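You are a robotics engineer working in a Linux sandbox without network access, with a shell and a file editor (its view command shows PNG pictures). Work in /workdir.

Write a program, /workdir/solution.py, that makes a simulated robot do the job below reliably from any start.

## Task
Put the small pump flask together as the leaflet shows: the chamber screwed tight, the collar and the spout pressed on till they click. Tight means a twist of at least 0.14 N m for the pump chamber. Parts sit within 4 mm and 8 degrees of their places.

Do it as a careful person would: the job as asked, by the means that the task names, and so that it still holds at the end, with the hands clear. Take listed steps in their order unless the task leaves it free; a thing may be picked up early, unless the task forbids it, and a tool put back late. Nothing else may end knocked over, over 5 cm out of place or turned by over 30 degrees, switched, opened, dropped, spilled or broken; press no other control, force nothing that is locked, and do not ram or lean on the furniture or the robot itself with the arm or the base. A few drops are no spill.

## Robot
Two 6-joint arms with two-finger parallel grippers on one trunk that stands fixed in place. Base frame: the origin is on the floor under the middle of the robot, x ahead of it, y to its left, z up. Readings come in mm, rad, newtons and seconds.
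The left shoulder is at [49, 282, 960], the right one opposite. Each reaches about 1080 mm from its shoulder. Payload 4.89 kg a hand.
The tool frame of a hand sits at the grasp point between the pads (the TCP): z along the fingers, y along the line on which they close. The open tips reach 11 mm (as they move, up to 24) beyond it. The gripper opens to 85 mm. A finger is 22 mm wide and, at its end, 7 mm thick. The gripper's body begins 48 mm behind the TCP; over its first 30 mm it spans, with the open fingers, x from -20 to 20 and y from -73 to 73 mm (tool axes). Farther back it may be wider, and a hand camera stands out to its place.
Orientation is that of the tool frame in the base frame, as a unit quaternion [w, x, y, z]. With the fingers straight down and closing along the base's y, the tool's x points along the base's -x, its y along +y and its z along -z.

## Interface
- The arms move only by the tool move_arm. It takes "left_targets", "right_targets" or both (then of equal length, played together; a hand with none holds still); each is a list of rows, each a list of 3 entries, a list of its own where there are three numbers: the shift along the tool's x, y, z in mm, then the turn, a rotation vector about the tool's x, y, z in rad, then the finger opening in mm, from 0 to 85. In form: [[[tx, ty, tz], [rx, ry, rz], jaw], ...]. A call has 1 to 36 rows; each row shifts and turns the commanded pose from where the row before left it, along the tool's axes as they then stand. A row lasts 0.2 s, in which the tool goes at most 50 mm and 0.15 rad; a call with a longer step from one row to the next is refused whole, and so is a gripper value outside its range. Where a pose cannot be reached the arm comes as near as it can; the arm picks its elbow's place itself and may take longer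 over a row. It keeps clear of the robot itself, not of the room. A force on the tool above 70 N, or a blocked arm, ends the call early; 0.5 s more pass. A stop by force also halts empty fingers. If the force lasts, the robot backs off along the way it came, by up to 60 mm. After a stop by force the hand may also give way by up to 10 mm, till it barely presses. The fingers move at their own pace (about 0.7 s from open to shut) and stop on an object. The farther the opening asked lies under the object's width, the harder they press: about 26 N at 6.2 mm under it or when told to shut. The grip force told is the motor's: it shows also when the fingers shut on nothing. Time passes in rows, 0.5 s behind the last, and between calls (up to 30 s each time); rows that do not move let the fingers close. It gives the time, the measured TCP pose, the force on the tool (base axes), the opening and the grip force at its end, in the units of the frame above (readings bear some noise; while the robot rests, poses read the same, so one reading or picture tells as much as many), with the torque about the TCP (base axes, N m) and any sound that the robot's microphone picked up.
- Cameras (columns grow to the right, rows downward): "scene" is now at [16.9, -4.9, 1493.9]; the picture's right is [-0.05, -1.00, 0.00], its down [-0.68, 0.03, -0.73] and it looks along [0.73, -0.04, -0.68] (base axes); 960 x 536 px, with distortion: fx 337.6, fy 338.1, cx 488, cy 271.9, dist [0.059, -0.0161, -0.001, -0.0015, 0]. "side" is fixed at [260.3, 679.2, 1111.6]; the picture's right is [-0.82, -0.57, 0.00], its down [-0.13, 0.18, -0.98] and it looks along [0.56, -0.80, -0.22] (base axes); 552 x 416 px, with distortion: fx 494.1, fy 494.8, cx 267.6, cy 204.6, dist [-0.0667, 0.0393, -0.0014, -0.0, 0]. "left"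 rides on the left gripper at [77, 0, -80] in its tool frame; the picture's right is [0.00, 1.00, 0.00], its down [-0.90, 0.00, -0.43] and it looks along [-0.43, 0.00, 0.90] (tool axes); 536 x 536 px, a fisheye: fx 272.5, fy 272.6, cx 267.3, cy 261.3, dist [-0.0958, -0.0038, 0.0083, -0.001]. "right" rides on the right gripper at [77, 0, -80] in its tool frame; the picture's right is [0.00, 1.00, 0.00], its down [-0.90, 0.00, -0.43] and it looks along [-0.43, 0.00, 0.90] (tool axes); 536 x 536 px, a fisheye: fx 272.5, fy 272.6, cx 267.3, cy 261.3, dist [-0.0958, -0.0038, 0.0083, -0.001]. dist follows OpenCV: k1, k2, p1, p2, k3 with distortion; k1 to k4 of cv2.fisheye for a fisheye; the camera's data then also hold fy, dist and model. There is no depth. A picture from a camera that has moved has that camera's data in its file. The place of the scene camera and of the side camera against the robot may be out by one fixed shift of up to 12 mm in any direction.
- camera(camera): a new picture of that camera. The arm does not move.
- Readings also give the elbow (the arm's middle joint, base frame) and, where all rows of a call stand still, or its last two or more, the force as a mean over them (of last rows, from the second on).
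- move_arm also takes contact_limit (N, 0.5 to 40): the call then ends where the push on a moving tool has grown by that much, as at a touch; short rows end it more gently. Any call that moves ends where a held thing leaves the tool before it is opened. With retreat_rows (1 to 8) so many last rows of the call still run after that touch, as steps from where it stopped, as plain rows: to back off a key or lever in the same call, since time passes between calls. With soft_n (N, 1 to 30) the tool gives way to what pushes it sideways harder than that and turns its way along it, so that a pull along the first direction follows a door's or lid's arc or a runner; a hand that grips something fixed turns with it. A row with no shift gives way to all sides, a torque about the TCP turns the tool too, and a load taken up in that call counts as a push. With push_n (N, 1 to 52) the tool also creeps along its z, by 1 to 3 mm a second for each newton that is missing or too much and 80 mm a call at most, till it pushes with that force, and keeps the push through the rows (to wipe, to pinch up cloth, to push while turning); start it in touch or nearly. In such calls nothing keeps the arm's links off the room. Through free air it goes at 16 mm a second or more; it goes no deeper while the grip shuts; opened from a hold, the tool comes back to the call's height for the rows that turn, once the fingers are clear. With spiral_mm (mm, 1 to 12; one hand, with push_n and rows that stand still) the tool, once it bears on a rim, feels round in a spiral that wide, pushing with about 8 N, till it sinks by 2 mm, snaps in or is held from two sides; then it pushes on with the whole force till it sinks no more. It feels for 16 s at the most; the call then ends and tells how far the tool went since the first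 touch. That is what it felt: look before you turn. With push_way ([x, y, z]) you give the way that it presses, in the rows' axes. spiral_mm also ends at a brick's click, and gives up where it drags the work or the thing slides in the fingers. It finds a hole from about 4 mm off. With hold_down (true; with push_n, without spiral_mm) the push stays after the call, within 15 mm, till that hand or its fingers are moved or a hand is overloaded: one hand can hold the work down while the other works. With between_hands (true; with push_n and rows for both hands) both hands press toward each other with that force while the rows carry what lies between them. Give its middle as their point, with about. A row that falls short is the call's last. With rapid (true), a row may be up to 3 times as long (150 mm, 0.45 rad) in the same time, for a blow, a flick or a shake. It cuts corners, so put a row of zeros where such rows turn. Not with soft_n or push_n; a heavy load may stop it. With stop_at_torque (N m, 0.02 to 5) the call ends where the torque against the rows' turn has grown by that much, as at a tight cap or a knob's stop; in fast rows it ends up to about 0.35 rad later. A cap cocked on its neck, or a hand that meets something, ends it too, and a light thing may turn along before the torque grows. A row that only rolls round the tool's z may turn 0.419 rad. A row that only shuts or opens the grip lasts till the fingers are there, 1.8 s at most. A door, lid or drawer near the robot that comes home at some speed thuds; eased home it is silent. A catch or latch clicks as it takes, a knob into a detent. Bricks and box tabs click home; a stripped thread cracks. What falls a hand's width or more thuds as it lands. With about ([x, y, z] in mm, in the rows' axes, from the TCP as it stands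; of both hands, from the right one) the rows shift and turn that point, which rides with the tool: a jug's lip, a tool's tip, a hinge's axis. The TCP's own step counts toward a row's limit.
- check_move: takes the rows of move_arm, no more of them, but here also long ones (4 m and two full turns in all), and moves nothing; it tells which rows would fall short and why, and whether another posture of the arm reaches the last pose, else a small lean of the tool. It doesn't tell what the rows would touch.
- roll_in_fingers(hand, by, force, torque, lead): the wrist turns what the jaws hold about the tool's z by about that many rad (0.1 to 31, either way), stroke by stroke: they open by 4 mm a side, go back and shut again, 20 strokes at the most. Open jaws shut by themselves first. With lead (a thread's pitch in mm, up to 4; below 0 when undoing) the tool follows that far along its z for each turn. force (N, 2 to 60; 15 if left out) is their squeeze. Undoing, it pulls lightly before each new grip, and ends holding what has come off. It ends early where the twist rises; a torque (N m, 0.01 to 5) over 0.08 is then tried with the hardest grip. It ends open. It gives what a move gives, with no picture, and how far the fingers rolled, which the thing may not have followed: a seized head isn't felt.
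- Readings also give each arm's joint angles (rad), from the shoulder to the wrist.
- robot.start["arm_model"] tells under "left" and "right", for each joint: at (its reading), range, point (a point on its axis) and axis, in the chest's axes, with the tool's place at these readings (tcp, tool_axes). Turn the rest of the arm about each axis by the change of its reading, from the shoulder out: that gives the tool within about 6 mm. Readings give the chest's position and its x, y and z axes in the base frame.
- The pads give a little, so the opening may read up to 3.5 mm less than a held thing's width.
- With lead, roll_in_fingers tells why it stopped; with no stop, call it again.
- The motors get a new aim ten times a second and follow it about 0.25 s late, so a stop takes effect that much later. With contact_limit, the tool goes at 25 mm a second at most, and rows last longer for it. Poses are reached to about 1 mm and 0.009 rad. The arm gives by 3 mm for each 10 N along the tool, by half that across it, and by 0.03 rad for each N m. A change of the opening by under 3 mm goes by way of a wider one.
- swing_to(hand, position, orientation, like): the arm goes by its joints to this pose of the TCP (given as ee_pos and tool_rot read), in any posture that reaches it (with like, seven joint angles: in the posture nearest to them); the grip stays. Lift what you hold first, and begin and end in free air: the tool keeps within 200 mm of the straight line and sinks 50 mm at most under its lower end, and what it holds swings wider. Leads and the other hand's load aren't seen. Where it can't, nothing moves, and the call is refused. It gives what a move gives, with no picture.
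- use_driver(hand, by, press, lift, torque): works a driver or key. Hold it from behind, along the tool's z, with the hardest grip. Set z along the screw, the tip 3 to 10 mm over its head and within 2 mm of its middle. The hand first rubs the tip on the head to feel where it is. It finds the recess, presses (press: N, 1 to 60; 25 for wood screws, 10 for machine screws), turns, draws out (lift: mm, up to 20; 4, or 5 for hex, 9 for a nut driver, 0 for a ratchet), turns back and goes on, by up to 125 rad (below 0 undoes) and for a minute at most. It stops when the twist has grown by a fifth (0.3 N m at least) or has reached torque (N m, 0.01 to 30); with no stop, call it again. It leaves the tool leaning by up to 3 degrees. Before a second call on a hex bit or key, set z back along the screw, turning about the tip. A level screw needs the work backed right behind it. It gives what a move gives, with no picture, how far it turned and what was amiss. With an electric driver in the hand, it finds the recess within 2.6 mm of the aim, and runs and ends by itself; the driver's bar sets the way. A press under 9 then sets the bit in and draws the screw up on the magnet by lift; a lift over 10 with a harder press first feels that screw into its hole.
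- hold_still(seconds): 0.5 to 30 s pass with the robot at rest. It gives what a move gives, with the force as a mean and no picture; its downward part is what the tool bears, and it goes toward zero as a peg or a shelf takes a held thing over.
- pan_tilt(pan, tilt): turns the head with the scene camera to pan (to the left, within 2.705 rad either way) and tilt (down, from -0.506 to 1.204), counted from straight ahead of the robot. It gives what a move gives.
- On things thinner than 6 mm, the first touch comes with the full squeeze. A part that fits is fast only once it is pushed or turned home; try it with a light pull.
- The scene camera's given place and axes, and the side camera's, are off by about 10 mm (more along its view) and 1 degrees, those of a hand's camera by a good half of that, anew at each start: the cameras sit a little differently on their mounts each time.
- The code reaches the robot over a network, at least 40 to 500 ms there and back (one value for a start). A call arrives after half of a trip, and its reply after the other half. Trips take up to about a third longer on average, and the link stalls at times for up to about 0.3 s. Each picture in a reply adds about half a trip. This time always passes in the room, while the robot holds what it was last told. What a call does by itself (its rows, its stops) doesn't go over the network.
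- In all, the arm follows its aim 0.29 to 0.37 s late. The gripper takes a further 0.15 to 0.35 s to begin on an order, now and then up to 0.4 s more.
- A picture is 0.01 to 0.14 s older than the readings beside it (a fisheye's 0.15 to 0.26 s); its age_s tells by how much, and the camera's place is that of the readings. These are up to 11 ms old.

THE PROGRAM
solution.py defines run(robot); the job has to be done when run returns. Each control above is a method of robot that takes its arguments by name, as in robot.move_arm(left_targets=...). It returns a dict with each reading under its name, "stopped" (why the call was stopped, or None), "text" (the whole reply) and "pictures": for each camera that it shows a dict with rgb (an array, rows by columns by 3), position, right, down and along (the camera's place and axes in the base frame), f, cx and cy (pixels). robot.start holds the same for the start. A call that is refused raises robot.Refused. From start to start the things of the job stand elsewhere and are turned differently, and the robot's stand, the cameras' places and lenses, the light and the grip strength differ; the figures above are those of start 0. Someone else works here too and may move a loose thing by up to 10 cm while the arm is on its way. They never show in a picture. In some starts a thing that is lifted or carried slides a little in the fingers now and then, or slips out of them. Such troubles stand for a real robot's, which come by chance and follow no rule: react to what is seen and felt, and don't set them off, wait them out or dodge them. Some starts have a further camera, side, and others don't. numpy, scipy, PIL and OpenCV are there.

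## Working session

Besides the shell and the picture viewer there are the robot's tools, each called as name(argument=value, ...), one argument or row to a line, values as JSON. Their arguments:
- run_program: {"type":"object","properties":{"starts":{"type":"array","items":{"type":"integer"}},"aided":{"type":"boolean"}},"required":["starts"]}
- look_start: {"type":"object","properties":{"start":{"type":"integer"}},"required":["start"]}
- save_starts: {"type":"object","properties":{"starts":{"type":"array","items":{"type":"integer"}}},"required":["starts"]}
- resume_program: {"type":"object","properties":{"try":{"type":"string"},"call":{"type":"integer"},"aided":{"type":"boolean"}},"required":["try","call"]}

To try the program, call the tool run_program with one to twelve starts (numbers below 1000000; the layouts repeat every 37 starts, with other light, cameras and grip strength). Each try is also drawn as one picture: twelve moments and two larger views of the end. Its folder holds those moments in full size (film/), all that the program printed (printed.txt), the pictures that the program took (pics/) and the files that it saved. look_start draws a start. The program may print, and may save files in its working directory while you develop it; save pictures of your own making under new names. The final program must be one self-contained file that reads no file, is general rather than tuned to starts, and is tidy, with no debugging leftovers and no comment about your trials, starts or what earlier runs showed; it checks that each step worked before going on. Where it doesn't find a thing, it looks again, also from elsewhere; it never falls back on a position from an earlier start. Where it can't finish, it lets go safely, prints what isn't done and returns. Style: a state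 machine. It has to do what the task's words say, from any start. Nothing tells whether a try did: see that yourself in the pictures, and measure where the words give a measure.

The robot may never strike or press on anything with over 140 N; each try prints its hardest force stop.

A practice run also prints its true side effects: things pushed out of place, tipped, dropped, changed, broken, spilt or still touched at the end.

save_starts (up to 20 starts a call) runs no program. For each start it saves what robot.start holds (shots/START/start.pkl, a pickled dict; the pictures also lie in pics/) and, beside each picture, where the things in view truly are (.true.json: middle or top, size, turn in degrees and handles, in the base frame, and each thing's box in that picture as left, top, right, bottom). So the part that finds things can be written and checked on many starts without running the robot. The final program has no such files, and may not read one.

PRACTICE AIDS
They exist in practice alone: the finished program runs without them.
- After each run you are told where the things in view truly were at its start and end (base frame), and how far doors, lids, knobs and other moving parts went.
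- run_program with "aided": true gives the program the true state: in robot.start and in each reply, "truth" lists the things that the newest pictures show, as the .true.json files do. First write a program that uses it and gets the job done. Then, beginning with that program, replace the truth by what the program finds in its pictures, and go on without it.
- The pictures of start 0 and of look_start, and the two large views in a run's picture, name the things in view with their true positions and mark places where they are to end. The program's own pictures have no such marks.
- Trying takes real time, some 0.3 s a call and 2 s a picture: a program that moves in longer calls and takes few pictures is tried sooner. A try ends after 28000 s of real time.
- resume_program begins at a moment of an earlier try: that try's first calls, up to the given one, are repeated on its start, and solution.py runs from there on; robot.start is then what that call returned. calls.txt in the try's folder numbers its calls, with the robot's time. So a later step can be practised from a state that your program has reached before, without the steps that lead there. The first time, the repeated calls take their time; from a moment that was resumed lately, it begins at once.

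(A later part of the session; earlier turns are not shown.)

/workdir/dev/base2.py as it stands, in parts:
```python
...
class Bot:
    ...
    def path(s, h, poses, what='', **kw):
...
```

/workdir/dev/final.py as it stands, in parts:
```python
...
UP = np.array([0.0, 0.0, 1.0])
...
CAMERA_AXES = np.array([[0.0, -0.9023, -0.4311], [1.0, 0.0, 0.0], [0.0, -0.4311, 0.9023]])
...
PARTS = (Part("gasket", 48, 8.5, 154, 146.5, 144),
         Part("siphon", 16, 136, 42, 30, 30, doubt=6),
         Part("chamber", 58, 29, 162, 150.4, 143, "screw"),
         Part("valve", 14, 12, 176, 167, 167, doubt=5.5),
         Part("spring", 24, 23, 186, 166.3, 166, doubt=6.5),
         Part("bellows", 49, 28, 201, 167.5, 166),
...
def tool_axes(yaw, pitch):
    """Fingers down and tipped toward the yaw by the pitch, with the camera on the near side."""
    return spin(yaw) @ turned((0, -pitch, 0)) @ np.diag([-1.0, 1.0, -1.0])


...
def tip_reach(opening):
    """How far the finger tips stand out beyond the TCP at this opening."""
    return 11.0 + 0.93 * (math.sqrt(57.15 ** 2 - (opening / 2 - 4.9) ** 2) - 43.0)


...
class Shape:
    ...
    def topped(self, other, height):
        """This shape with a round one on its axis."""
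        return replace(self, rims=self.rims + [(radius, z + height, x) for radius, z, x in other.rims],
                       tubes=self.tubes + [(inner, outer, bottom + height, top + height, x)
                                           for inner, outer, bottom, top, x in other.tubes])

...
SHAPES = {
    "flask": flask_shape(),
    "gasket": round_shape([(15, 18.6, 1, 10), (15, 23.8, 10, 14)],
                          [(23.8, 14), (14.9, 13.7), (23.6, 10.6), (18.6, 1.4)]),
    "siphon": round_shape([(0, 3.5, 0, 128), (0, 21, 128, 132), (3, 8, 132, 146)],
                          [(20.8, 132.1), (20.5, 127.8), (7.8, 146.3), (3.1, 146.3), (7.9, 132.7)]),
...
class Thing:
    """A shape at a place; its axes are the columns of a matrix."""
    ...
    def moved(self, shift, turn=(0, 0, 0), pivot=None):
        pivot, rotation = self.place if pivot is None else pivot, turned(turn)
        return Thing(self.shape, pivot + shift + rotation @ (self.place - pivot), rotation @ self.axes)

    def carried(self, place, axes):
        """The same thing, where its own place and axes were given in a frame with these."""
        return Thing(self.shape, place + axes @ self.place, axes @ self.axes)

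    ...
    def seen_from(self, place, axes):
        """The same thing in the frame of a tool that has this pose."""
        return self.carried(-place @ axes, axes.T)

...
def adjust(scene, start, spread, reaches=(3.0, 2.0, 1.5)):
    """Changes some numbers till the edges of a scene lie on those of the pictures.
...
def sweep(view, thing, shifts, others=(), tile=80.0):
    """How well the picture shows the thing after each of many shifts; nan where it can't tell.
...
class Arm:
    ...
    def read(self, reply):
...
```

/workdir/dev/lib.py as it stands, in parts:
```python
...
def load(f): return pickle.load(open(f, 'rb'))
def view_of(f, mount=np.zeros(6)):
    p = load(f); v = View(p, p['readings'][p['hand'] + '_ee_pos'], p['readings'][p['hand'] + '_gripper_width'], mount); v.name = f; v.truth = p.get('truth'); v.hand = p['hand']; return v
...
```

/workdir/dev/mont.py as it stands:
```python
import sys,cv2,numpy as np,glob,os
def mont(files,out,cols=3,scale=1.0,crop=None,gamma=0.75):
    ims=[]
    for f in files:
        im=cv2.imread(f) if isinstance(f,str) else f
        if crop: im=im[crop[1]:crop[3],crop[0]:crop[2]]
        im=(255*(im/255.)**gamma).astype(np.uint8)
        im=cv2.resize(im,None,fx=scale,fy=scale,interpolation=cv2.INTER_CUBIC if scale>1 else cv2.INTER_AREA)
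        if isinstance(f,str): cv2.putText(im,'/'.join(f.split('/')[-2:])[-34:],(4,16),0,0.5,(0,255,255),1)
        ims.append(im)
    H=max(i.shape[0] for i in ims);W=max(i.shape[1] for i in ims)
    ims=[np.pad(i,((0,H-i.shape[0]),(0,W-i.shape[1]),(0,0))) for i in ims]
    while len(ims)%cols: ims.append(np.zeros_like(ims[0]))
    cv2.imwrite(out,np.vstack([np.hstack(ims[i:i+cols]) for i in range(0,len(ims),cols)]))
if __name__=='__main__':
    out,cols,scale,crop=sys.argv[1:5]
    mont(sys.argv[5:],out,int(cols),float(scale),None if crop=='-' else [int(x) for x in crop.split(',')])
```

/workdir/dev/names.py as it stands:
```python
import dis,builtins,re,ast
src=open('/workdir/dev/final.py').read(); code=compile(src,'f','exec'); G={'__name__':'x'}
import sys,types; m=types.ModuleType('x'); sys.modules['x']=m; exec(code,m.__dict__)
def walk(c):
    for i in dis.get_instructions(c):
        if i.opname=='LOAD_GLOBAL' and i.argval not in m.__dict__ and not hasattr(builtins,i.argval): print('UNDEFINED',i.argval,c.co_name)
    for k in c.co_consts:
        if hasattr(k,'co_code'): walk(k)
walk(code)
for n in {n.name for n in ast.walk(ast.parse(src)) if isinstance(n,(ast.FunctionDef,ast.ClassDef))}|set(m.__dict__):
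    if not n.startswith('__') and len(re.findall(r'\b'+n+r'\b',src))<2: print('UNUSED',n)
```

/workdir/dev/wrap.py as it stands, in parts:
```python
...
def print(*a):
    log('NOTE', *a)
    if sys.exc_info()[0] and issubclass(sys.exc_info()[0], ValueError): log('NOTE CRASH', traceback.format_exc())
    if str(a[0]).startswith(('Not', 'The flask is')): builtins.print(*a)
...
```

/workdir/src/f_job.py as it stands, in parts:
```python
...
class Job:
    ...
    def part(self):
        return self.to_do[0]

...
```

```bash
cd /workdir && cat dev/e71.py | head -40; grep -l "TRUE \[.*\] 17 flask" runs/0[23]*/log.txt
```

```text
# benchmark of fit_held
import sys; sys.path.insert(0,'/workdir/dev')
exec(open('/workdir/dev/lib.py').read())
from multiprocessing import Pool
if len(sys.argv)>2: exec(open(sys.argv[2]).read())
CH=[(0,0),(6,2),(3,-12)]
def one(f):
    p=load(f)
    if p.get('held') is None or not p.get('truth'): return None
    n=os.path.basename(f).split('_')[1]
    if n not in p['truth'] or n not in NAMES: return None
    v=view_of(f,p['mount']); k=[q.name for q in PARTS].index(n); part=PARTS[k]
    held=Thing(SHAPES[n],*p['held']); t=true_thing(v.truth,n)
    if v.truth[n]['tilt']>1 or np.linalg.norm(t.place-held.place)>3 or held.axes[2,2]<0.9994: return None
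    fs=SHAPES['flask']
    for q in PARTS[:k]: fs=fs.topped(SHAPES[q.name],q.seat)
    flask=Thing(fs,*p['things']['flask'])
    pinch=v.tcp+(tip_reach(part.width)-6)*v.tool_axes[:,2]; out=[]
    for sl,sw in CH:
        prior=held.moved(sl*UP,sw*v.tool_axes[:,1],pinch-sl*UP)
        r=fit_held(v,prior,pinch,[flask]) if fit_held.__code__.co_argcount>3 else fit_held(v,prior,pinch)
        h=128 if n=='siphon' else 0
        d=r.place+h*r.axes[:,2]-(held.place+h*held.axes[:,2]+t.place+h*UP)/2
        out.append((math.hypot(*d[:2]),d[2],math.degrees(math.acos(min(1,r.axes[2,2])))))
    return f,n,np.array(out)
NAMES=[q.name for q in PARTS] if sys.argv[1]=='all' else sys.argv[1].split(',')
fs=sorted(glob.glob('/workdir/runs/0[12][0-9]_*/*_aim.pkl')+glob.glob('/workdir/runs/0[12][0-9]_*/*_carry.pkl'))
fs=[f for f in fs if os.path.basename(f).split('_')[1] in NAMES]
with Pool(2) as P: R=[r for r in P.map(one,fs) if r]
for n in NAMES:
    rs=[r for r in R if r[1]==n]; E=np.array([r[2] for r in rs]); bad=(E[...,0]>2.5)|(abs(E[...,1])>2.2)|(E[...,2]>6)
    print('%-8s'%n,len(rs),'bad',bad.sum(0),'side',np.median(E[...,0],0).round(1),'z',np.median(E[...,1],0).round(1),'tilt95',np.percentile(E[...,2],95,axis=0).round(0))
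    for r,b in zip(rs,bad):
        if b[0]: print('     ',r[0][14:],r[2][0])
runs/029_start150/log.txt
```

```bash
cd /workdir && export OMP_NUM_THREADS=1 && cat > dev/e91.py <<'P'
exec(open('/workdir/dev/lib.py').read())
np.set_printoptions(precision=1)
for d in sorted(glob.glob('runs/0*')):
    if d[5:8] not in ('027','028','029','032','035','037'): continue
    g=None
    for f in sorted(glob.glob(d+'/*.pkl')):
        n,st=os.path.basename(f)[4:-4].split('_',1)
        if st not in ('grasp','aim'): continue
        p=load(f); A=Rotation.from_matrix(np.array([p['right'],p['down'],p['along']]).T@CAMERA_AXES.T).as_matrix(); tcp=p['readings'][p['hand']+'_ee_pos']
        c=(np.array(p['truth'][n]['centre'])-tcp)@A; pitch=math.degrees(math.asin(-A[2,0]))
        if st=='grasp': g=(c,pitch,p['truth'][n]['tilt'])
        elif g and g[2]<3:
            if np.linalg.norm(c-g[0])>2.2 or abs(pitch-g[1])>1.8: print(d[5:],n,'shift',c-g[0],'pitch %.1f'%(pitch-g[1]),'tilt',p['truth'][n]['tilt'],'at',g[0])
            g=None
P
timeout 200 python dev/e91.py
```

```text
027_start112 spout shift [ 0.9 -0.8  1.2] pitch -4.1 tilt 1 at [14.4  0.  16.7]
027_start115 siphon shift [ 0.4 -0.1 -0.2] pitch -3.7 tilt 4 at [22.9 -0.7 83.2]
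027_start115 valve shift [0.5 0.1 0.8] pitch -2.3 tilt 3 at [ 0.8 -0.2 26. ]
027_start115 bellows shift [ 1.5 -0.  -3.9] pitch -5.4 tilt 2 at [ 3.2 -0.2 28.9]
027_start115 plunger shift [ 1.3 -0.4  4.5] pitch -0.5 tilt 0 at [ 2.5 -0.  23.6]
027_start116 valve shift [ 0.2 -0.4  0.2] pitch 1.8 tilt 2 at [ 0.3  0.4 26. ]
027_start117 plunger shift [2.4 0.3 4.7] pitch 0.5 tilt 1 at [ 1.1 -0.1 22.7]
027_start118 siphon shift [-0.6 -0.2  0.2] pitch -4.5 tilt 4 at [34.4  0.  80.3]
027_start118 valve shift [0.6 0.3 0.6] pitch 1.9 tilt 2 at [ 0.6 -0.3 25.6]
027_start119 chamber shift [5.7 0.2 3.7] pitch -4.7 tilt 2 at [ 2.8  0.2 22.6]
027_start119 valve shift [ 0.7  0.2 -0.1] pitch 2.3 tilt 4 at [ 2.4 -0.2 26.8]
027_start119 bellows shift [ 0.2 -0.4 -3.3] pitch -2.6 tilt 0 at [ 4.6  0.  27.8]
027_start120 valve shift [-0.5  0.5 -0.2] pitch 2.3 tilt 2 at [ 2.5 -0.2 27.6]
027_start39 siphon shift [-0.7 -0.2  0.6] pitch 2.4 tilt 4 at [23.9 -0.  82.7]
027_start39 valve shift [-0.7  0.7  0.1] pitch -2.0 tilt 2 at [ 2.7 -0.3 27.8]
027_start44 spring shift [ 0.4 -0.3  0.6] pitch 4.0 tilt 4 at [ 2.8  0.4 28.1]
029_start150 gasket shift [ 0.6 -0.2  0. ] pitch -2.6 tilt 3 at [ 0.5 -0.3 22.7]
029_start153 spout shift [ 0.7 -0.7 -0. ] pitch 8.9 tilt 10 at [15.3  0.4 13.5]
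029_start156 gasket shift [ 0.2  0.4 -0.2] pitch 2.5 tilt 1 at [ 2.3 -0.1 22.5]
029_start158 siphon shift [1.  1.  1.9] pitch 0.1 tilt 2 at [22.9 -1.1 84. ]
035_start200 gasket shift [ 0.4 -0.2 -0.9] pitch 3.1 tilt 1 at [ 2.6  0.  22.7]
035_start203 gasket shift [-0.9 -0.2 -2.2] pitch -1.9 tilt 1 at [ 2.8 -0.1 21.2]
035_start222 valve shift [ 0.3 -0.5  2.3] pitch -0.0 tilt 0 at [-0.3  0.2 25.4]
037_start230 bellows shift [ 1.   0.2 -4. ] pitch -0.2 tilt 1 at [ 3.8 -0.1 29.5]
037_start233 chamber shift [2.4 0.2 1.9] pitch -0.1 tilt 1 at [ 2.5 -0.  23.5]
037_start238 spout shift [0.7 1.3 3.6] pitch -3.0 tilt 6 at [16.   0.3 15.2]
037_start239 gasket shift [ 1.6  0.6 -0.4] pitch 3.6 tilt 1 at [ 1.3 -0.2 22.3]
037_start239 plunger shift [0.1 0.4 2.8] pitch 0.1 tilt 1 at [ 2.7 -0.1 22.8]
037_start240 bellows shift [ 0.1 -0.9 -5.1] pitch -3.6 tilt 1 at [ 5.2  0.4 27.4]
```

```bash
cd /workdir && export OMP_NUM_THREADS=1 && cat > dev/e92.py <<'P'
exec(open('/workdir/dev/lib.py').read())
from multiprocessing import Pool
np.set_printoptions(precision=1)
def make(side,trust):
  def fit(view, thing, pinch, others):
    hinge, shape = view.tool_axes[:, 1], thing.shape
    slides = np.arange(-10.0, 7.1)[:, None] * UP
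    swings, skews = (range(-24, 25, 3), [0]) if shape.is_round else (range(-66, 25, 3), range(-5, 6))
    ways = np.array([np.cross(hinge, UP), hinge, UP])
    def likeliest(swings):
        poses = [thing.moved(0, swing * hinge + skew * UP, pinch) for swing in swings for skew in skews]
        scores = np.nan_to_num([sweep(view, pose, slides, others) for pose in poses])
        pose, slide = np.unravel_index(scores.argmax(), scores.shape)
        return poses[pose].moved(slides[slide])
    def fitted(pose, trust, swing=1e-3, ahead=0.3):
        def placed(numbers):
            return pose.moved(numbers[:3] @ ways, numbers[3] * hinge + numbers[4] * UP, pinch)
        numbers, agreement = adjust(lambda numbers: [(view, placed(numbers), others)], np.zeros(5),
                                    (ahead, 0.3, 1.5, swing, 1e-3 if shape.is_round else 2))
        return placed(numbers), trust * agreement
    slid=likeliest([0]); free=0.3+side*max(math.dist(slid.place,thing.place)-trust,0)
    fits = [fitted(thing, 1.0), fitted(slid, 0.97, ahead=free)]
    if shape.radius > 8:
        fits.append(fitted(likeliest(swings), 0.78, swing=1, ahead=free))
    return max(fits, key=lambda fit: fit[1])[0]
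  return fit
V=[fit_held,make(0.2,1),make(0.6,1)]
def one(c):
    f,g=c; p,q=load(f),load(g); n=os.path.basename(f).split('_')[1]; k=[x.name for x in PARTS].index(n); part=PARTS[k]
    v,w=view_of(f,p['mount']),view_of(g,q['mount']); fs=SHAPES['flask']
    for x in PARTS[:k]: fs=fs.topped(SHAPES[x.name],x.seat)
    flask=Thing(fs,*p['things']['flask']); out=[]
    for fit in V:
        pin=lambda v:v.tcp+(tip_reach(part.width)-6)*v.tool_axes[:,2]
        t=fit(v,Thing(SHAPES[n],*p['held']),pin(v),[flask]).seen_from(v.tcp,v.tool_axes).carried(w.tcp,w.tool_axes)
        t=fit(w,t,pin(w),[flask]); c=t.place+t.axes@(20.5*(n=='spout'),0,{'plunger':24,'spring':35,'spout':22}.get(n,t.shape.height)/2)-q['truth'][n]['centre']
        out.append((math.hypot(*c[:2]),c[2],math.degrees(math.acos(min(1,t.axes[2,2])))-q['truth'][n]['tilt']))
    return f[5:17],n,np.array(out)
C=[]
for d in sorted(glob.glob('runs/0*')):
    if d[5:8] in ('027','035','037'):
        F=sorted(glob.glob(d+'/*.pkl')); C+=[(b,c) for a,b,c in zip(F,F[1:],F[2:]) if a.endswith('grasp.pkl') and b.endswith('carry.pkl') and c.endswith('aim.pkl') and 'spout' not in b]
with Pool(2) as P: R=P.map(one,C)
for n in [x.name for x in PARTS[:-1]]:
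    E=np.array([r[2] for r in R if r[1]==n]); print(n,len(E),'side',['%.2f'%x for x in E[...,0].mean(0)],'>2:',(E[...,0]>2).sum(0),'z>2',(abs(E[...,1])>2).sum(0))
for r in R:
    if np.ptp(r[2][:,0])>0.5 or r[2][0,0]>2.3: print(r[0],r[1],*r[2])
P
time timeout 500 python dev/e92.py
```

```text
gasket 37 side ['0.62', '0.61', '0.61'] >2: [0 0 0] z>2 [0 0 0]
siphon 35 side ['0.81', '0.81', '0.82'] >2: [1 1 1] z>2 [2 1 1]
chamber 35 side ['0.64', '0.56', '0.55'] >2: [1 0 0] z>2 [0 0 0]
valve 31 side ['0.85', '0.85', '0.85'] >2: [1 1 1] z>2 [1 1 1]
spring 37 side ['0.98', '0.98', '0.97'] >2: [1 1 1] z>2 [0 0 1]
bellows 40 side ['0.81', '0.76', '0.66'] >2: [4 2 1] z>2 [1 1 0]
plunger 32 side ['0.73', '0.73', '0.73'] >2: [0 0 0] z>2 [0 0 0]
collar 32 side ['0.62', '0.62', '0.62'] >2: [1 1 1] z>2 [0 0 0]
027_start115 bellows [ 3.2 -2.  -1.5] [ 3.2 -2.  -1.5] [ 3.2 -2.  -1.5]
027_start118 siphon [4.7 0.5 3.3] [4.7 0.5 3.3] [4.7 0.5 3.3]
027_start119 chamber [ 3.6 -0.5  2.7] [1.7 0.1 2.7] [1.6 0.2 2.7]
027_start119 bellows [ 2.4 -1.1  0.4] [ 2.2 -1.   0.3] [ 0.8 -0.2  0.2]
035_start203 spring [ 2.5 -0.1  0.1] [ 2.5 -0.1  0.1] [ 2.5 -0.1  0.1]
035_start204 collar [ 2.8 -0.6  0.2] [ 2.8 -0.6  0.2] [ 2.8 -0.6  0.2]
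037_start230 bellows [ 2.4 -2.  -0.7] [ 2.  -1.7 -0.7] [ 0.4  0.2 -0. ]
037_start231 valve [ 2.3  0.2 -2.6] [ 2.3  0.2 -2.6] [ 2.3  0.2 -2.6]
037_start233 chamber [ 1.2 -1.4 -0.5] [0.2 0.  0.2] [0.1 0.1 0.2]
037_start240 bellows [ 3.  -1.7 -0.8] [ 1.5 -2.5  2.7] [0.6 0.2 0.3]
real	0m48.300s
user	1m28.719s
sys	0m4.270s
```

```bash
cd /workdir && ls && cat build.sh && wc -l src/* && grep -n "differs" src/*.py
```

```text
__pycache__
build.sh
dev
falls.sh
pics
res.sh
runs
shots
solution.py
src
src_v17
src_v19
src_v21
src_v23
src_v27
src_v28
src_v29
src_v32
src_v34
start0
v
#!/bin/bash
cd /workdir
python - "$1" <<'P'
import sys,glob,re
s='\n\n\n'.join(open(f).read().strip('\n') for f in sorted(glob.glob('src/*.py')))+'\n'
open('dev/final.py','w').write(s)
open('solution.py','w').write(s+(open('dev/wrap.py').read() if sys.argv[1]=='dev' else ''))
P
python -m py_compile solution.py && wc -l solution.py; python dev/names.py; awk 'length>120{print FILENAME": "FNR" too long"}' dev/final.py
  150 src/a_head.py
  272 src/b_shapes.py
  161 src/c_see.py
  277 src/d_find.py
  255 src/e_arm.py
  511 src/f_job.py
 1626 total
src/b_shapes.py:181:    def differs(self, other, distance=5, angle=10):
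src/d_find.py:117:    return max(finds, key=lambda find: find[1] * (1 if find[0].differs(thing) else 1.1))
src/f_job.py:127:        return found.differs(before)
src/f_job.py:358:        askew = self.arm.load.differs(self.plan.load, 8) or self.on_flask(self.step.origin) or self.plan.insertions > 1
src/f_job.py:464:                score > least and not found.differs(seated, 3.2)):
src/f_job.py:468:            if score > least * (1 + len(self.step.failed) / 4) and not found.differs(raised, 12, 30):
```

```bash
cd /workdir && cat src/f_job.py
```

```text
# --------------------------------------------------------------------------------------
# The job

@dataclass
class Progress:
    """What has happened in the present step of the leaflet."""
    setbacks: int = 0
    fruitless_surveys: int = 0
    astray: bool = False        # the part may have fallen
    tight: bool = False
    failed: list = field(default_factory=list)   # the tool's poses in grasps that came to nothing
    origin: Thing = None        # where the part was taken from
    spot: np.ndarray = None     # where it is likely to lie after a fall or a change of grasp
    empty: list = field(default_factory=list)    # spots where it was looked for in vain


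class Job:
    """The state machine. Each state is a method that does one step and returns the next state."""
    MOST_SETBACKS = 12

    def __init__(self, robot):
        self.robot = robot
        self.sounds = []
        self.arms = [Arm(robot, side, self.sounds) for side in ("right", "left")]
        self.to_do, self.step = list(PARTS), Progress()
        self.flask_shape = SHAPES["flask"]
        self.things, self.holders = {}, {}
        self.leaflet = self.plan = None

    def run(self):
        state = self.survey
        while state:
            try:
                state = state()
            except (Setback, self.robot.Refused, ValueError) as trouble:
                print(f"{self.part.name}: {trouble}" if self.to_do else trouble)
                self.step.setbacks += 1
                if isinstance(trouble, Slip):
                    self.note_slip()
                if state in (self.give_up, self.finish):
                    break
                state = self.recover if self.step.setbacks <= self.MOST_SETBACKS else self.give_up
        print("Not fitted: " + ", ".join(part.name for part in self.to_do) if self.to_do else "The flask is together.")

    # What is known

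    @property
    def part(self):
        return self.to_do[0]

    @property
    def flask(self):
        return self.things["flask"]

    @property
    def fast(self):
        """Whether the part is fastened, if it has to be: twisted tight, or clicked and not popped off since."""
        return {"": True, "screw": self.step.tight, "click": self.sounds[-1:] not in ([], ["pop"])}[self.part.fastening]

    def on_flask(self, thing):
        return np.linalg.norm(thing.place - self.destination(self.part.bears).place) < 25

    def known(self, but=""):
        return [thing for group in (self.things, self.holders) for name, thing in group.items() if name != but]

    def in_front(self, but):
        """The known things that are tall enough to hide another."""
        return [thing for thing in self.known(but) if thing.shape.height > 35]

    def note(self, name, thing):
        self.things[name] = thing
        if name in HOLDER_LIFT and thing.is_upright and not self.step.astray and thing.place[2] < TABLE_Z + 20:
            self.holders[name] = Thing(SHAPES[name + " holder"], thing.place - HOLDER_LIFT[name] * UP)

    def note_slip(self):
        over_flask = "flask" in self.things and math.dist(self.arm.tcp[:2], self.flask.place[:2]) < 60
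        self.step.astray, self.step.spot = True, None if over_flask else self.arm.tcp

    def find_flask(self, views):
        """Looks for the flask all over the table. It may have the present part on it."""
        self.things.pop("flask", None)
        shapes = [self.flask_shape]
        if self.step.origin and SHAPES[self.part.name].is_round:
            shapes.append(self.flask_shape.topped(SHAPES[self.part.name], self.part.seat))
        poses = [Thing(shape, TABLE_Z * UP) for shape in shapes]
        found, score = best_of(views, poses, grid(TABLE_X, TABLE_Y, 4), self.in_front("flask"))
        if score > LEAST_SCORE["flask"]:
            self.note("flask", replace(found, shape=self.flask_shape))

    def find(self, name, views, places):
        """Looks for an upright part at these places; what was known of it is forgotten."""
        self.things.pop(name, None)
        places = clear_of(places, SHAPES[name].radius, self.known(name))
        if len(places):
            found, score = search(views, standing(name), places, self.in_front(name))
            if score > LEAST_SCORE[name]:
                self.note(name, found)

    def find_astray(self, views, places, hunches=()):
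        """The present part's likeliest pose and its score: in its holder, at a hunch or at a lump in the places."""
        name, empty = self.part.name, self.step.empty
        views = [view.without(self.known(name)) for view in views]
        spots = lumps(views, SHAPES[name], places, self.known(name), self.leaflet, 3 + len(empty))
        spots = [spot for spot in spots if all(math.dist(spot[:2], other[:2]) > 30 for other in empty)][:3]
        near = np.vstack([around(spot, 27, 3).reshape(-1, 3) for spot in [*hunches, *spots]])
        near = clear_of(near[on_open_table(near, self.leaflet, -5)], 6, self.known(name))
        if name not in self.holders:
            return best_of(views, [standing(name), *fallen(name)], near, self.in_front(name))
        return max(search(views, standing(name), around(self.holders[name].place, 12, 2), self.in_front(name)),
                   best_of(views, fallen(name), near, self.in_front(name)), key=lambda find: find[1])

    def confirm(self, name, view, keep_yaw=False, others=()):
        """Finds a thing again near where it was, and tells whether it has moved."""
        before = self.things.pop(name)
        pose = Thing(before.shape.core, before.place, before.axes) if keep_yaw else before
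        others = [*others, *self.in_front(name)] + ([self.arm.held] if self.arm.load else [])
        found, score = search([view], pose, around(before.heart, 55 if name == "spout" else 30, 1.5), others)
        if score < LEAST_SCORE[name]:
            raise Setback(f"the {name} is not where it was")
        if name == "spout":   # from afar, its two ends look alike
            unmoved = refined([view], before, others)
            if score_of([view], unmoved, others) * (1 + (math.dist(view.eye, before.place) / 400) ** 2) > score:
                found = unmoved
        self.note(name, replace(found, shape=before.shape))
        return found.differs(before)

    def confirm_load_and_flask(self, needs_yaw=False):
        """Sees how the part sits between the fingers, and that the flask below it is where it was."""
        arm, view = self.arm, self.arm.look()
        pinch = arm.tcp + (tip_reach(self.part.width) - 6) * arm.axes[:, 2]
        arm.hold(fit_held(view, arm.held, pinch, [self.flask]))
        if self.confirm("flask", view, keep_yaw=not needs_yaw):
            self.confirm("flask", view)
            raise Setback("the flask has moved")

    def destination(self, height):
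        """The part over its place on the flask, with its foot at this height above the flask's."""
        outward = PEG_RADIUS if self.part.name == "spout" else 0.0
        return Thing(SHAPES[self.part.name], self.flask.place + self.flask.axes @ (outward, 0, height), self.flask.axes)

    # Ways through the air

    def clear_height(self):
        """The height at which the lowest point of a hand or its load passes over everything."""
        return max(TABLE_Z + self.flask_shape.height, TABLE_Z + 160, *(thing.top for thing in self.known())) + HEADROOM

    def above(self, place, load):
        """The point at or over a place at which the TCP, with this load, passes over everything."""
        hanging = max(25, np.linalg.norm(load.place) if load else 0)
        return np.append(place[:2], max(place[2], self.clear_height() + hanging))

    def travel(self, place, axes):
        """Rises over everything, then goes to the pose, or over it if it lies lower."""
        arm = self.arm
        if self.above(arm.tcp, arm.load)[2] > arm.tcp[2] + 5:
            arm.move(self.above(arm.tcp, arm.load), step=20)
        arm.move(self.above(place, arm.load), axes, rest=2)

    def park(self):
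        if not self.arm.parked:
            self.travel(*self.arm.pose(*PARKING))
            self.arm.parked = True

    def use(self, arm):
        """Gets the other arm out of this one's way."""
        for self.arm in self.arms:
            if self.arm is not arm:
                self.park()
        self.arm = arm

    def pose_over(self, height, aside=(0, 0, 0), grasp=None):
        """The tool's pose that holds the part upright over its place, or aside of it in the flask's axes."""
        arm, load = (grasp.arm, grasp.load) if grasp else (self.arm, self.arm.load)
        goal = self.destination(height).moved(self.flask.axes @ aside)
        if goal.spins:
            goal = goal.moved(0, (0, 0, arm.ahead(goal.place) - tool_yaw(load.tool_for(goal)[1])))
        return load.tool_for(goal)

    def planner(self, arm, others):
        return Planner(arm, self.part, others, self.leaflet, self.clear_height() + 25, self.step.failed)

    def choose_grasp(self):
        """The cheapest grasp of either hand for which the part and where it goes are within reach."""
        name, thing = self.part.name, self.things[self.part.name]
        others = [] if self.on_flask(thing) else self.known(name)
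        if name in self.holders and not thing.is_upright:
            others.append(self.holders[name])
        grasps = [grasp for arm in self.arms for grasp in self.planner(arm, others).grasps(thing)
                  if grasp.cost < Planner.HOPELESS]
        for grasp in sorted(grasps, key=lambda grasp: grasp.cost - 3 * (grasp.arm is self.arm))[:80]:
            place, axes = grasp.load.tool_for(thing)
            way = [(self.above(place, grasp.load), axes), (place, axes),
                   grasp.load.tool_for(grasp.goal) if grasp.goal else
                   self.pose_over(self.clear_height() - TABLE_Z + 12, grasp=grasp)]
            if all(grasp.arm.may_reach(*pose) for pose in way):
                self.use(grasp.arm)
                if self.arm.can_reach(way):
                    return grasp
        self.step.spot = None
        raise Setback("neither hand reaches it")

    def put_down(self, goal):
        """Lowers the held part onto the table till it bears, lets go and rises."""
        arm = self.arm
        if self.on_flask(goal):
            goal = goal.lying(self.planner(arm, self.known()).free_spot(goal))
        place, axes = arm.load.tool_for(goal)
        self.travel(place, axes)
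        if not arm.move(place + 20 * UP, axes, step=5, contact_limit=4):
            arm.move(place - 6 * UP, axes, step=1.5, contact_limit=3)
        arm.let_go(arm.opening + 12)
        self.things[self.part.name] = goal
        arm.move(arm.tcp + 50 * UP, step=8)

    # The states

    def survey(self):
        """Looks over the table from several sides and finds the flask and the parts."""
        lookouts, views = LOOKOUTS[self.step.fruitless_surveys % len(LOOKOUTS)], {}
        self.step.fruitless_surveys += 1
        for arm in [self.arm] if self.arm.load else self.arms:
            self.use(arm)
            arm.jaw, views[arm] = 0.0 if arm.load else WIDE_OPEN, []
            for lookout in lookouts:
                self.travel(*arm.pose(*lookout))
                views[arm].append(arm.look())
        if not all(arm.calibrated for arm in views):
            self.calibrate(views)
        every_view = sum(views.values(), [])
        self.find_flask(every_view)
        if "flask" not in self.things:
            raise Setback("the flask is nowhere to be seen")
        if self.arm.load:
            return self.carry
        self.find_parts(every_view)
        if self.part.name in self.things:
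            self.step.fruitless_surveys = 0
            return self.approach
        if self.step.origin and not self.step.astray:
            return self.inspect
        self.step.astray = True
        self.step.spot = self.find_astray(every_view, grid(WITHIN_REACH_X, TABLE_Y, 4))[0].heart
        return self.examine

    def calibrate(self, views):
        """Finds how the cameras sit on the hands, from the flask and the plainest parts."""
        every_view = sum(views.values(), [])
        for view in every_view:
            view.set_mount(np.zeros(6))
        tracks = track_plain_parts(every_view)
        for arm in views:
            arm.mount = rough_mount(views[arm], tracks)
        self.things.clear()
        self.find_flask(every_view)
        for name, track in tracks.items():
            if track:
                self.find(name, every_view, around(np.median([seen.place for seen in track.values()], 0), 30, 2.5))
        for arm in views:
            arm.mount, agreement = fine_mount(views[arm], self.things, arm.mount)
            arm.calibrated = agreement > 0.45
        if not all(arm.calibrated for arm in views):
            raise Setback("the views of a hand camera do not agree")
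        self.leaflet = find_leaflet(every_view)

    def find_parts(self, views):
        """Sees which of the later parts are still where they were, and searches the table for the rest."""
        self.things.pop(self.part.name, None)
        parts = self.to_do[1:] if self.step.astray else self.to_do
        names = [name for name in LEAST_SCORE if name in [part.name for part in parts]]
        for name in names:
            if name in self.things:
                self.find(name, views, around(self.things[name].heart, 12, 2))
        for name in names:
            if name not in self.things:
                self.find(name, views, grid(TABLE_X, TABLE_Y, 2 + SHAPES[name].radius / 30))

    def examine(self):
        """Looks closely, from three sides, at the spot where the part may lie, and sees how it lies."""
        name, spot, views = self.part.name, self.step.spot, []
        self.step.spot = None
        self.things.pop(name, None)
        self.use(self.arms[int(spot[1] > 0)])
        self.arm.jaw = WIDE_OPEN
        planner = self.planner(self.arm, self.known())
        for pose in planner.lookouts(spot):
            self.travel(*pose)
            self.arm.creep(*pose)
            views.append(self.arm.look())
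        found, score = self.find_astray(views, around(spot, 120, 4), [spot]) if views else (None, 0)
        if score < LEAST_SCORE[name]:
            self.step.empty.append(spot)
            raise Setback("it does not lie where it was looked for")
        self.step.spot = found.heart
        if math.dist(found.heart[:2], spot[:2]) > 50:
            raise Setback("it lies farther off")
        if name in END_MARKS:
            found = right_way_round(views, found, END_MARKS[name])
        self.things[name] = min(found, found.end_for_end, key=planner.cost_of_next) if name in REVERSIBLE else found
        return self.approach

    def approach(self):
        """Chooses a grasp, goes over the part, and sees that it is still there."""
        name = self.part.name
        if name not in self.things:
            return self.survey
        for _ in range(3):
            thing, self.plan = self.things[name], self.choose_grasp()
            self.arm.jaw = self.plan.width + (9 if self.on_flask(thing) else 14)
            self.travel(*self.plan.load.tool_for(thing))
            if not thing.is_upright or not self.confirm(name, self.arm.look()):
                return self.descend
        raise Setback("it is never where it seemed to be")

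    def descend(self):
        """Comes down to just over the part, and has a close look at it unless it has just been examined."""
        thing = self.things[self.part.name]
        place, axes = self.plan.load.tool_for(thing)
        self.step.failed.append((place, axes))
        self.arm.creep(place + 55 * UP, axes)
        if thing.is_upright and self.confirm(self.part.name, self.arm.look()):
            raise Setback("it has moved")
        return self.grasp

    def grasp(self):
        """Takes the part, sees how it sits between the fingers, and lifts it out."""
        arm, thing = self.arm, self.things.pop(self.part.name)
        place, axes = self.plan.load.tool_for(thing)
        arm.creep(place + 30 * UP, axes)
        arm.creep(place, axes, step=3)
        arm.grip(self.plan.width, 3 if thing.is_upright else 8)
        self.step.failed.pop()
        self.step.origin = thing
        view, others = arm.look(), [self.flask] if self.on_flask(thing) else []
        if thing.spins:
            thing = search([view], thing, around(thing.heart, 6, 1), others)[0]
        arm.hold(refined([view], thing, others))
        self.plan.load = arm.load
        if self.part.fastening and self.on_flask(thing):
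            return self.insert
        arm.move(arm.tcp + 15 * UP, step=3, rest=2)
        if arm.force[2] < -3:
            arm.move(place, step=2)
            arm.let_go(arm.opening + 9)
            raise Setback("something heavy comes up with it")
        arm.move(arm.tcp + 45 * UP, step=10)
        return self.carry

    def carry(self):
        """Brings the part high over the flask, and sees where the flask and the part are."""
        aside = (0, 35, 0) if self.part.name == "spout" else (0, 0, 0)
        pose = self.pose_over(self.clear_height() - TABLE_Z, aside)
        if self.plan.goal or not self.arm.can_reach([pose]):
            return self.set_down
        self.travel(*pose)
        self.confirm_load_and_flask(needs_yaw=self.part.name == "spout")
        askew = self.arm.load.differs(self.plan.load, 8) or self.on_flask(self.step.origin) or self.plan.insertions > 1
        return self.set_down if askew and self.part.name not in HOLDER_LIFT else self.aim

    def set_down(self):
        """Puts the part on the table to take it anew."""
        self.put_down(self.plan.goal or self.step.origin)
        self.step.setbacks += 1
        self.step.spot = self.things[self.part.name].heart
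        if self.step.setbacks > self.MOST_SETBACKS:
            return self.give_up
        return self.examine if self.step.astray else self.approach

    def aim(self):
        """Lowers the part to just over its place, and lines it up from a close look."""
        arm, height = self.arm, self.part.entry + 6
        aside = (15, 0, 0) if self.part.name == "spout" else (0, 0, 0)
        self.travel(*self.pose_over(height, aside))
        arm.creep(*self.pose_over(height, aside))
        arm.creep(*self.pose_over(height), step=2)
        self.confirm_load_and_flask()
        arm.creep(*self.pose_over(height - 3), step=1)
        return self.insert

    def insert(self):
        """Lowers the part till it bears, and feels for the opening if that is too high or it has to click."""
        arm, part = self.arm, self.part

        def gap():
            return arm.held.place[2] - TABLE_Z - part.bears

        def push(force, feels_round):
            spiral = {"spiral_mm": 5 if self.plan.insertions > 1 else 3} if feels_round else {}
            arm.stay(push_n=force, push_way=(-UP @ arm.axes).tolist(), **spiral)

        self.step.astray, self.step.spot = False, None
        self.plan.insertions += 1
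        if not arm.move(arm.tcp + self.destination(part.seat - 9).place - arm.held.place, step=1.2, contact_limit=4):
            raise Setback("it found nothing to sit on")
        must_click, before = part.fastening == "click", math.inf
        while gap() < before - 2:
            before = gap()
            for how in FIRM_PUSHES if must_click else LIGHT_PUSHES:
                if not self.fast if must_click else gap() > 2.5:
                    push(*how)
        if must_click and self.fast:
            push(*FIRM_PUSHES[-1])
        elif gap() > part.doubt:
            raise Setback("it did not go in")
        return self.screw if part.fastening == "screw" else self.release

    def screw(self):
        """Turns the chamber home in strokes as wide as the arm can make, till the twist rises."""
        arm, part, axis = self.arm, self.part, self.flask.place
        middle = swung(arm.tcp, arm.axes, axis, arm.ahead(axis) - tool_yaw(arm.axes))
        stroke = next((angle for angle in (120, 90, 60)
                       if arm.can_reach([swung(*middle, axis, end) for end in (angle / 2, 0, -angle / 2)])), 40)
        place, axes = swung(*middle, axis, stroke / 2)
        offset = place - axis
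        for done in range(0, MOST_TURNING, stroke):
            arm.let_go(WIDE_OPEN)
            self.confirm("flask", arm.look(), keep_yaw=True, others=[self.destination(part.seat)])
            axis, sunk = self.flask.place, min(THREAD_PITCH * done / 360, part.bears - part.seat)
            arm.move(axis + offset - sunk * UP, axes)
            arm.move(axis + offset - sunk * UP, axes, rest=1)
            arm.grip(part.width)
            arm.move(arm.tcp - 3 * UP, step=2, rest=1)
            poses = [swung(arm.tcp - THREAD_PITCH * angle / 360 * UP, arm.axes, axis, -angle)
                     for angle in range(5, stroke + 1, 5)]
            if (arm.follow(poses, stop_at_torque=0.14) or arm.twist(axis) > LEAST_TWIST) and self.tighten(axis):
                return self.release
        raise Setback("it does not come tight")

    def tighten(self, axis):
        """Presses down so that the flask stays put and turns on in small steps; tells whether the twist came."""
        arm, twists = self.arm, [0.0, 0.0]
        for angle in (0, *[-2] * 8):
            place, axes = swung(arm.tcp, arm.axes, axis, angle)
            arm.move(place + (arm.force - 12 * UP) * (0.15, 0.15, 0.45), axes, step=3, rest=2)
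            twists.append(arm.twist(axis))
            if np.mean(twists[-2:]) > AIMED_TWIST:
                break
        self.step.tight = np.mean(twists[-2:]) > LEAST_TWIST
        arm.move(arm.tcp + 0.45 * max(arm.force[2], 0) * UP, step=3)
        return self.step.tight

    def release(self):
        arm = self.arm
        arm.let_go(arm.opening + 9)
        arm.move(arm.tcp + 50 * UP, step=8, rest=2)
        return self.check

    def inspect(self):
        """Goes to look for the part on the flask."""
        goal = self.destination(self.part.seat)
        self.arm.jaw = WIDE_OPEN
        self.travel(goal.place + (self.part.bite + 70) * UP, tool_axes(self.arm.ahead(goal.place), 25))
        return self.check

    def check(self):
        """Sees that the part has stayed in its place, and goes on to the next."""
        part, view = self.part, self.arm.look()
        self.confirm("flask", view, keep_yaw=part.fastening != "screw", others=[self.destination(part.seat)])
        seated = self.destination(part.seat)
        found, score = search([view], seated, around(seated.heart, 10, 1), [self.flask])
        least = LEAST_SCORE[part.name] * (1.4 if self.step.astray else 1)
        if not (self.fast and score > 0.6 * least if part.fastening else
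                score > least and not found.differs(seated, 3.2)):
            raised = max(map(self.destination, np.arange(part.seat, part.bears + 10)),
                         key=lambda pose: score_of([view], pose, [self.flask]))
            found, score = search([view], raised, around(raised.heart, 10, 1), [self.flask])
            if score > least * (1 + len(self.step.failed) / 4) and not found.differs(raised, 12, 30):
                self.things[part.name] = found
                raise Setback("it is not home")
            print(f"{part.name}: it is not on the flask")
            self.step.astray = True
            return self.survey
        if seated.shape.is_round:
            self.flask_shape = self.flask_shape.topped(seated.shape, part.seat)
            self.note("flask", replace(self.flask, shape=self.flask_shape))
        self.to_do.pop(0)
        self.sounds.clear()
        self.step = Progress()
        return self.approach if self.to_do else self.finish

    def recover(self):
        """Gets the hand out of where it is, and takes up the step again from where it can."""
        arm, name = self.arm, self.part.name
        if arm.jaw == 0 and not arm.load:
            arm.let_go(arm.opening + 9)
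        if arm.move(arm.tcp + 45 * UP, step=3, contact_limit=8) and arm.load:
            return self.release
        if "flask" not in self.things:
            return self.survey
        if arm.load:
            return self.carry
        if name in self.things and self.on_flask(self.things[name]):
            return self.approach
        if self.step.spot is not None:
            return self.examine
        return self.inspect if self.step.origin else self.survey

    def give_up(self):
        """Puts back what the hand holds."""
        if self.arm.load:
            self.put_down(self.step.origin)
        self.arm.let_go(self.arm.opening + 9)
        return self.finish

    def finish(self):
        self.park()


def run(robot):
    Job(robot).run()
```

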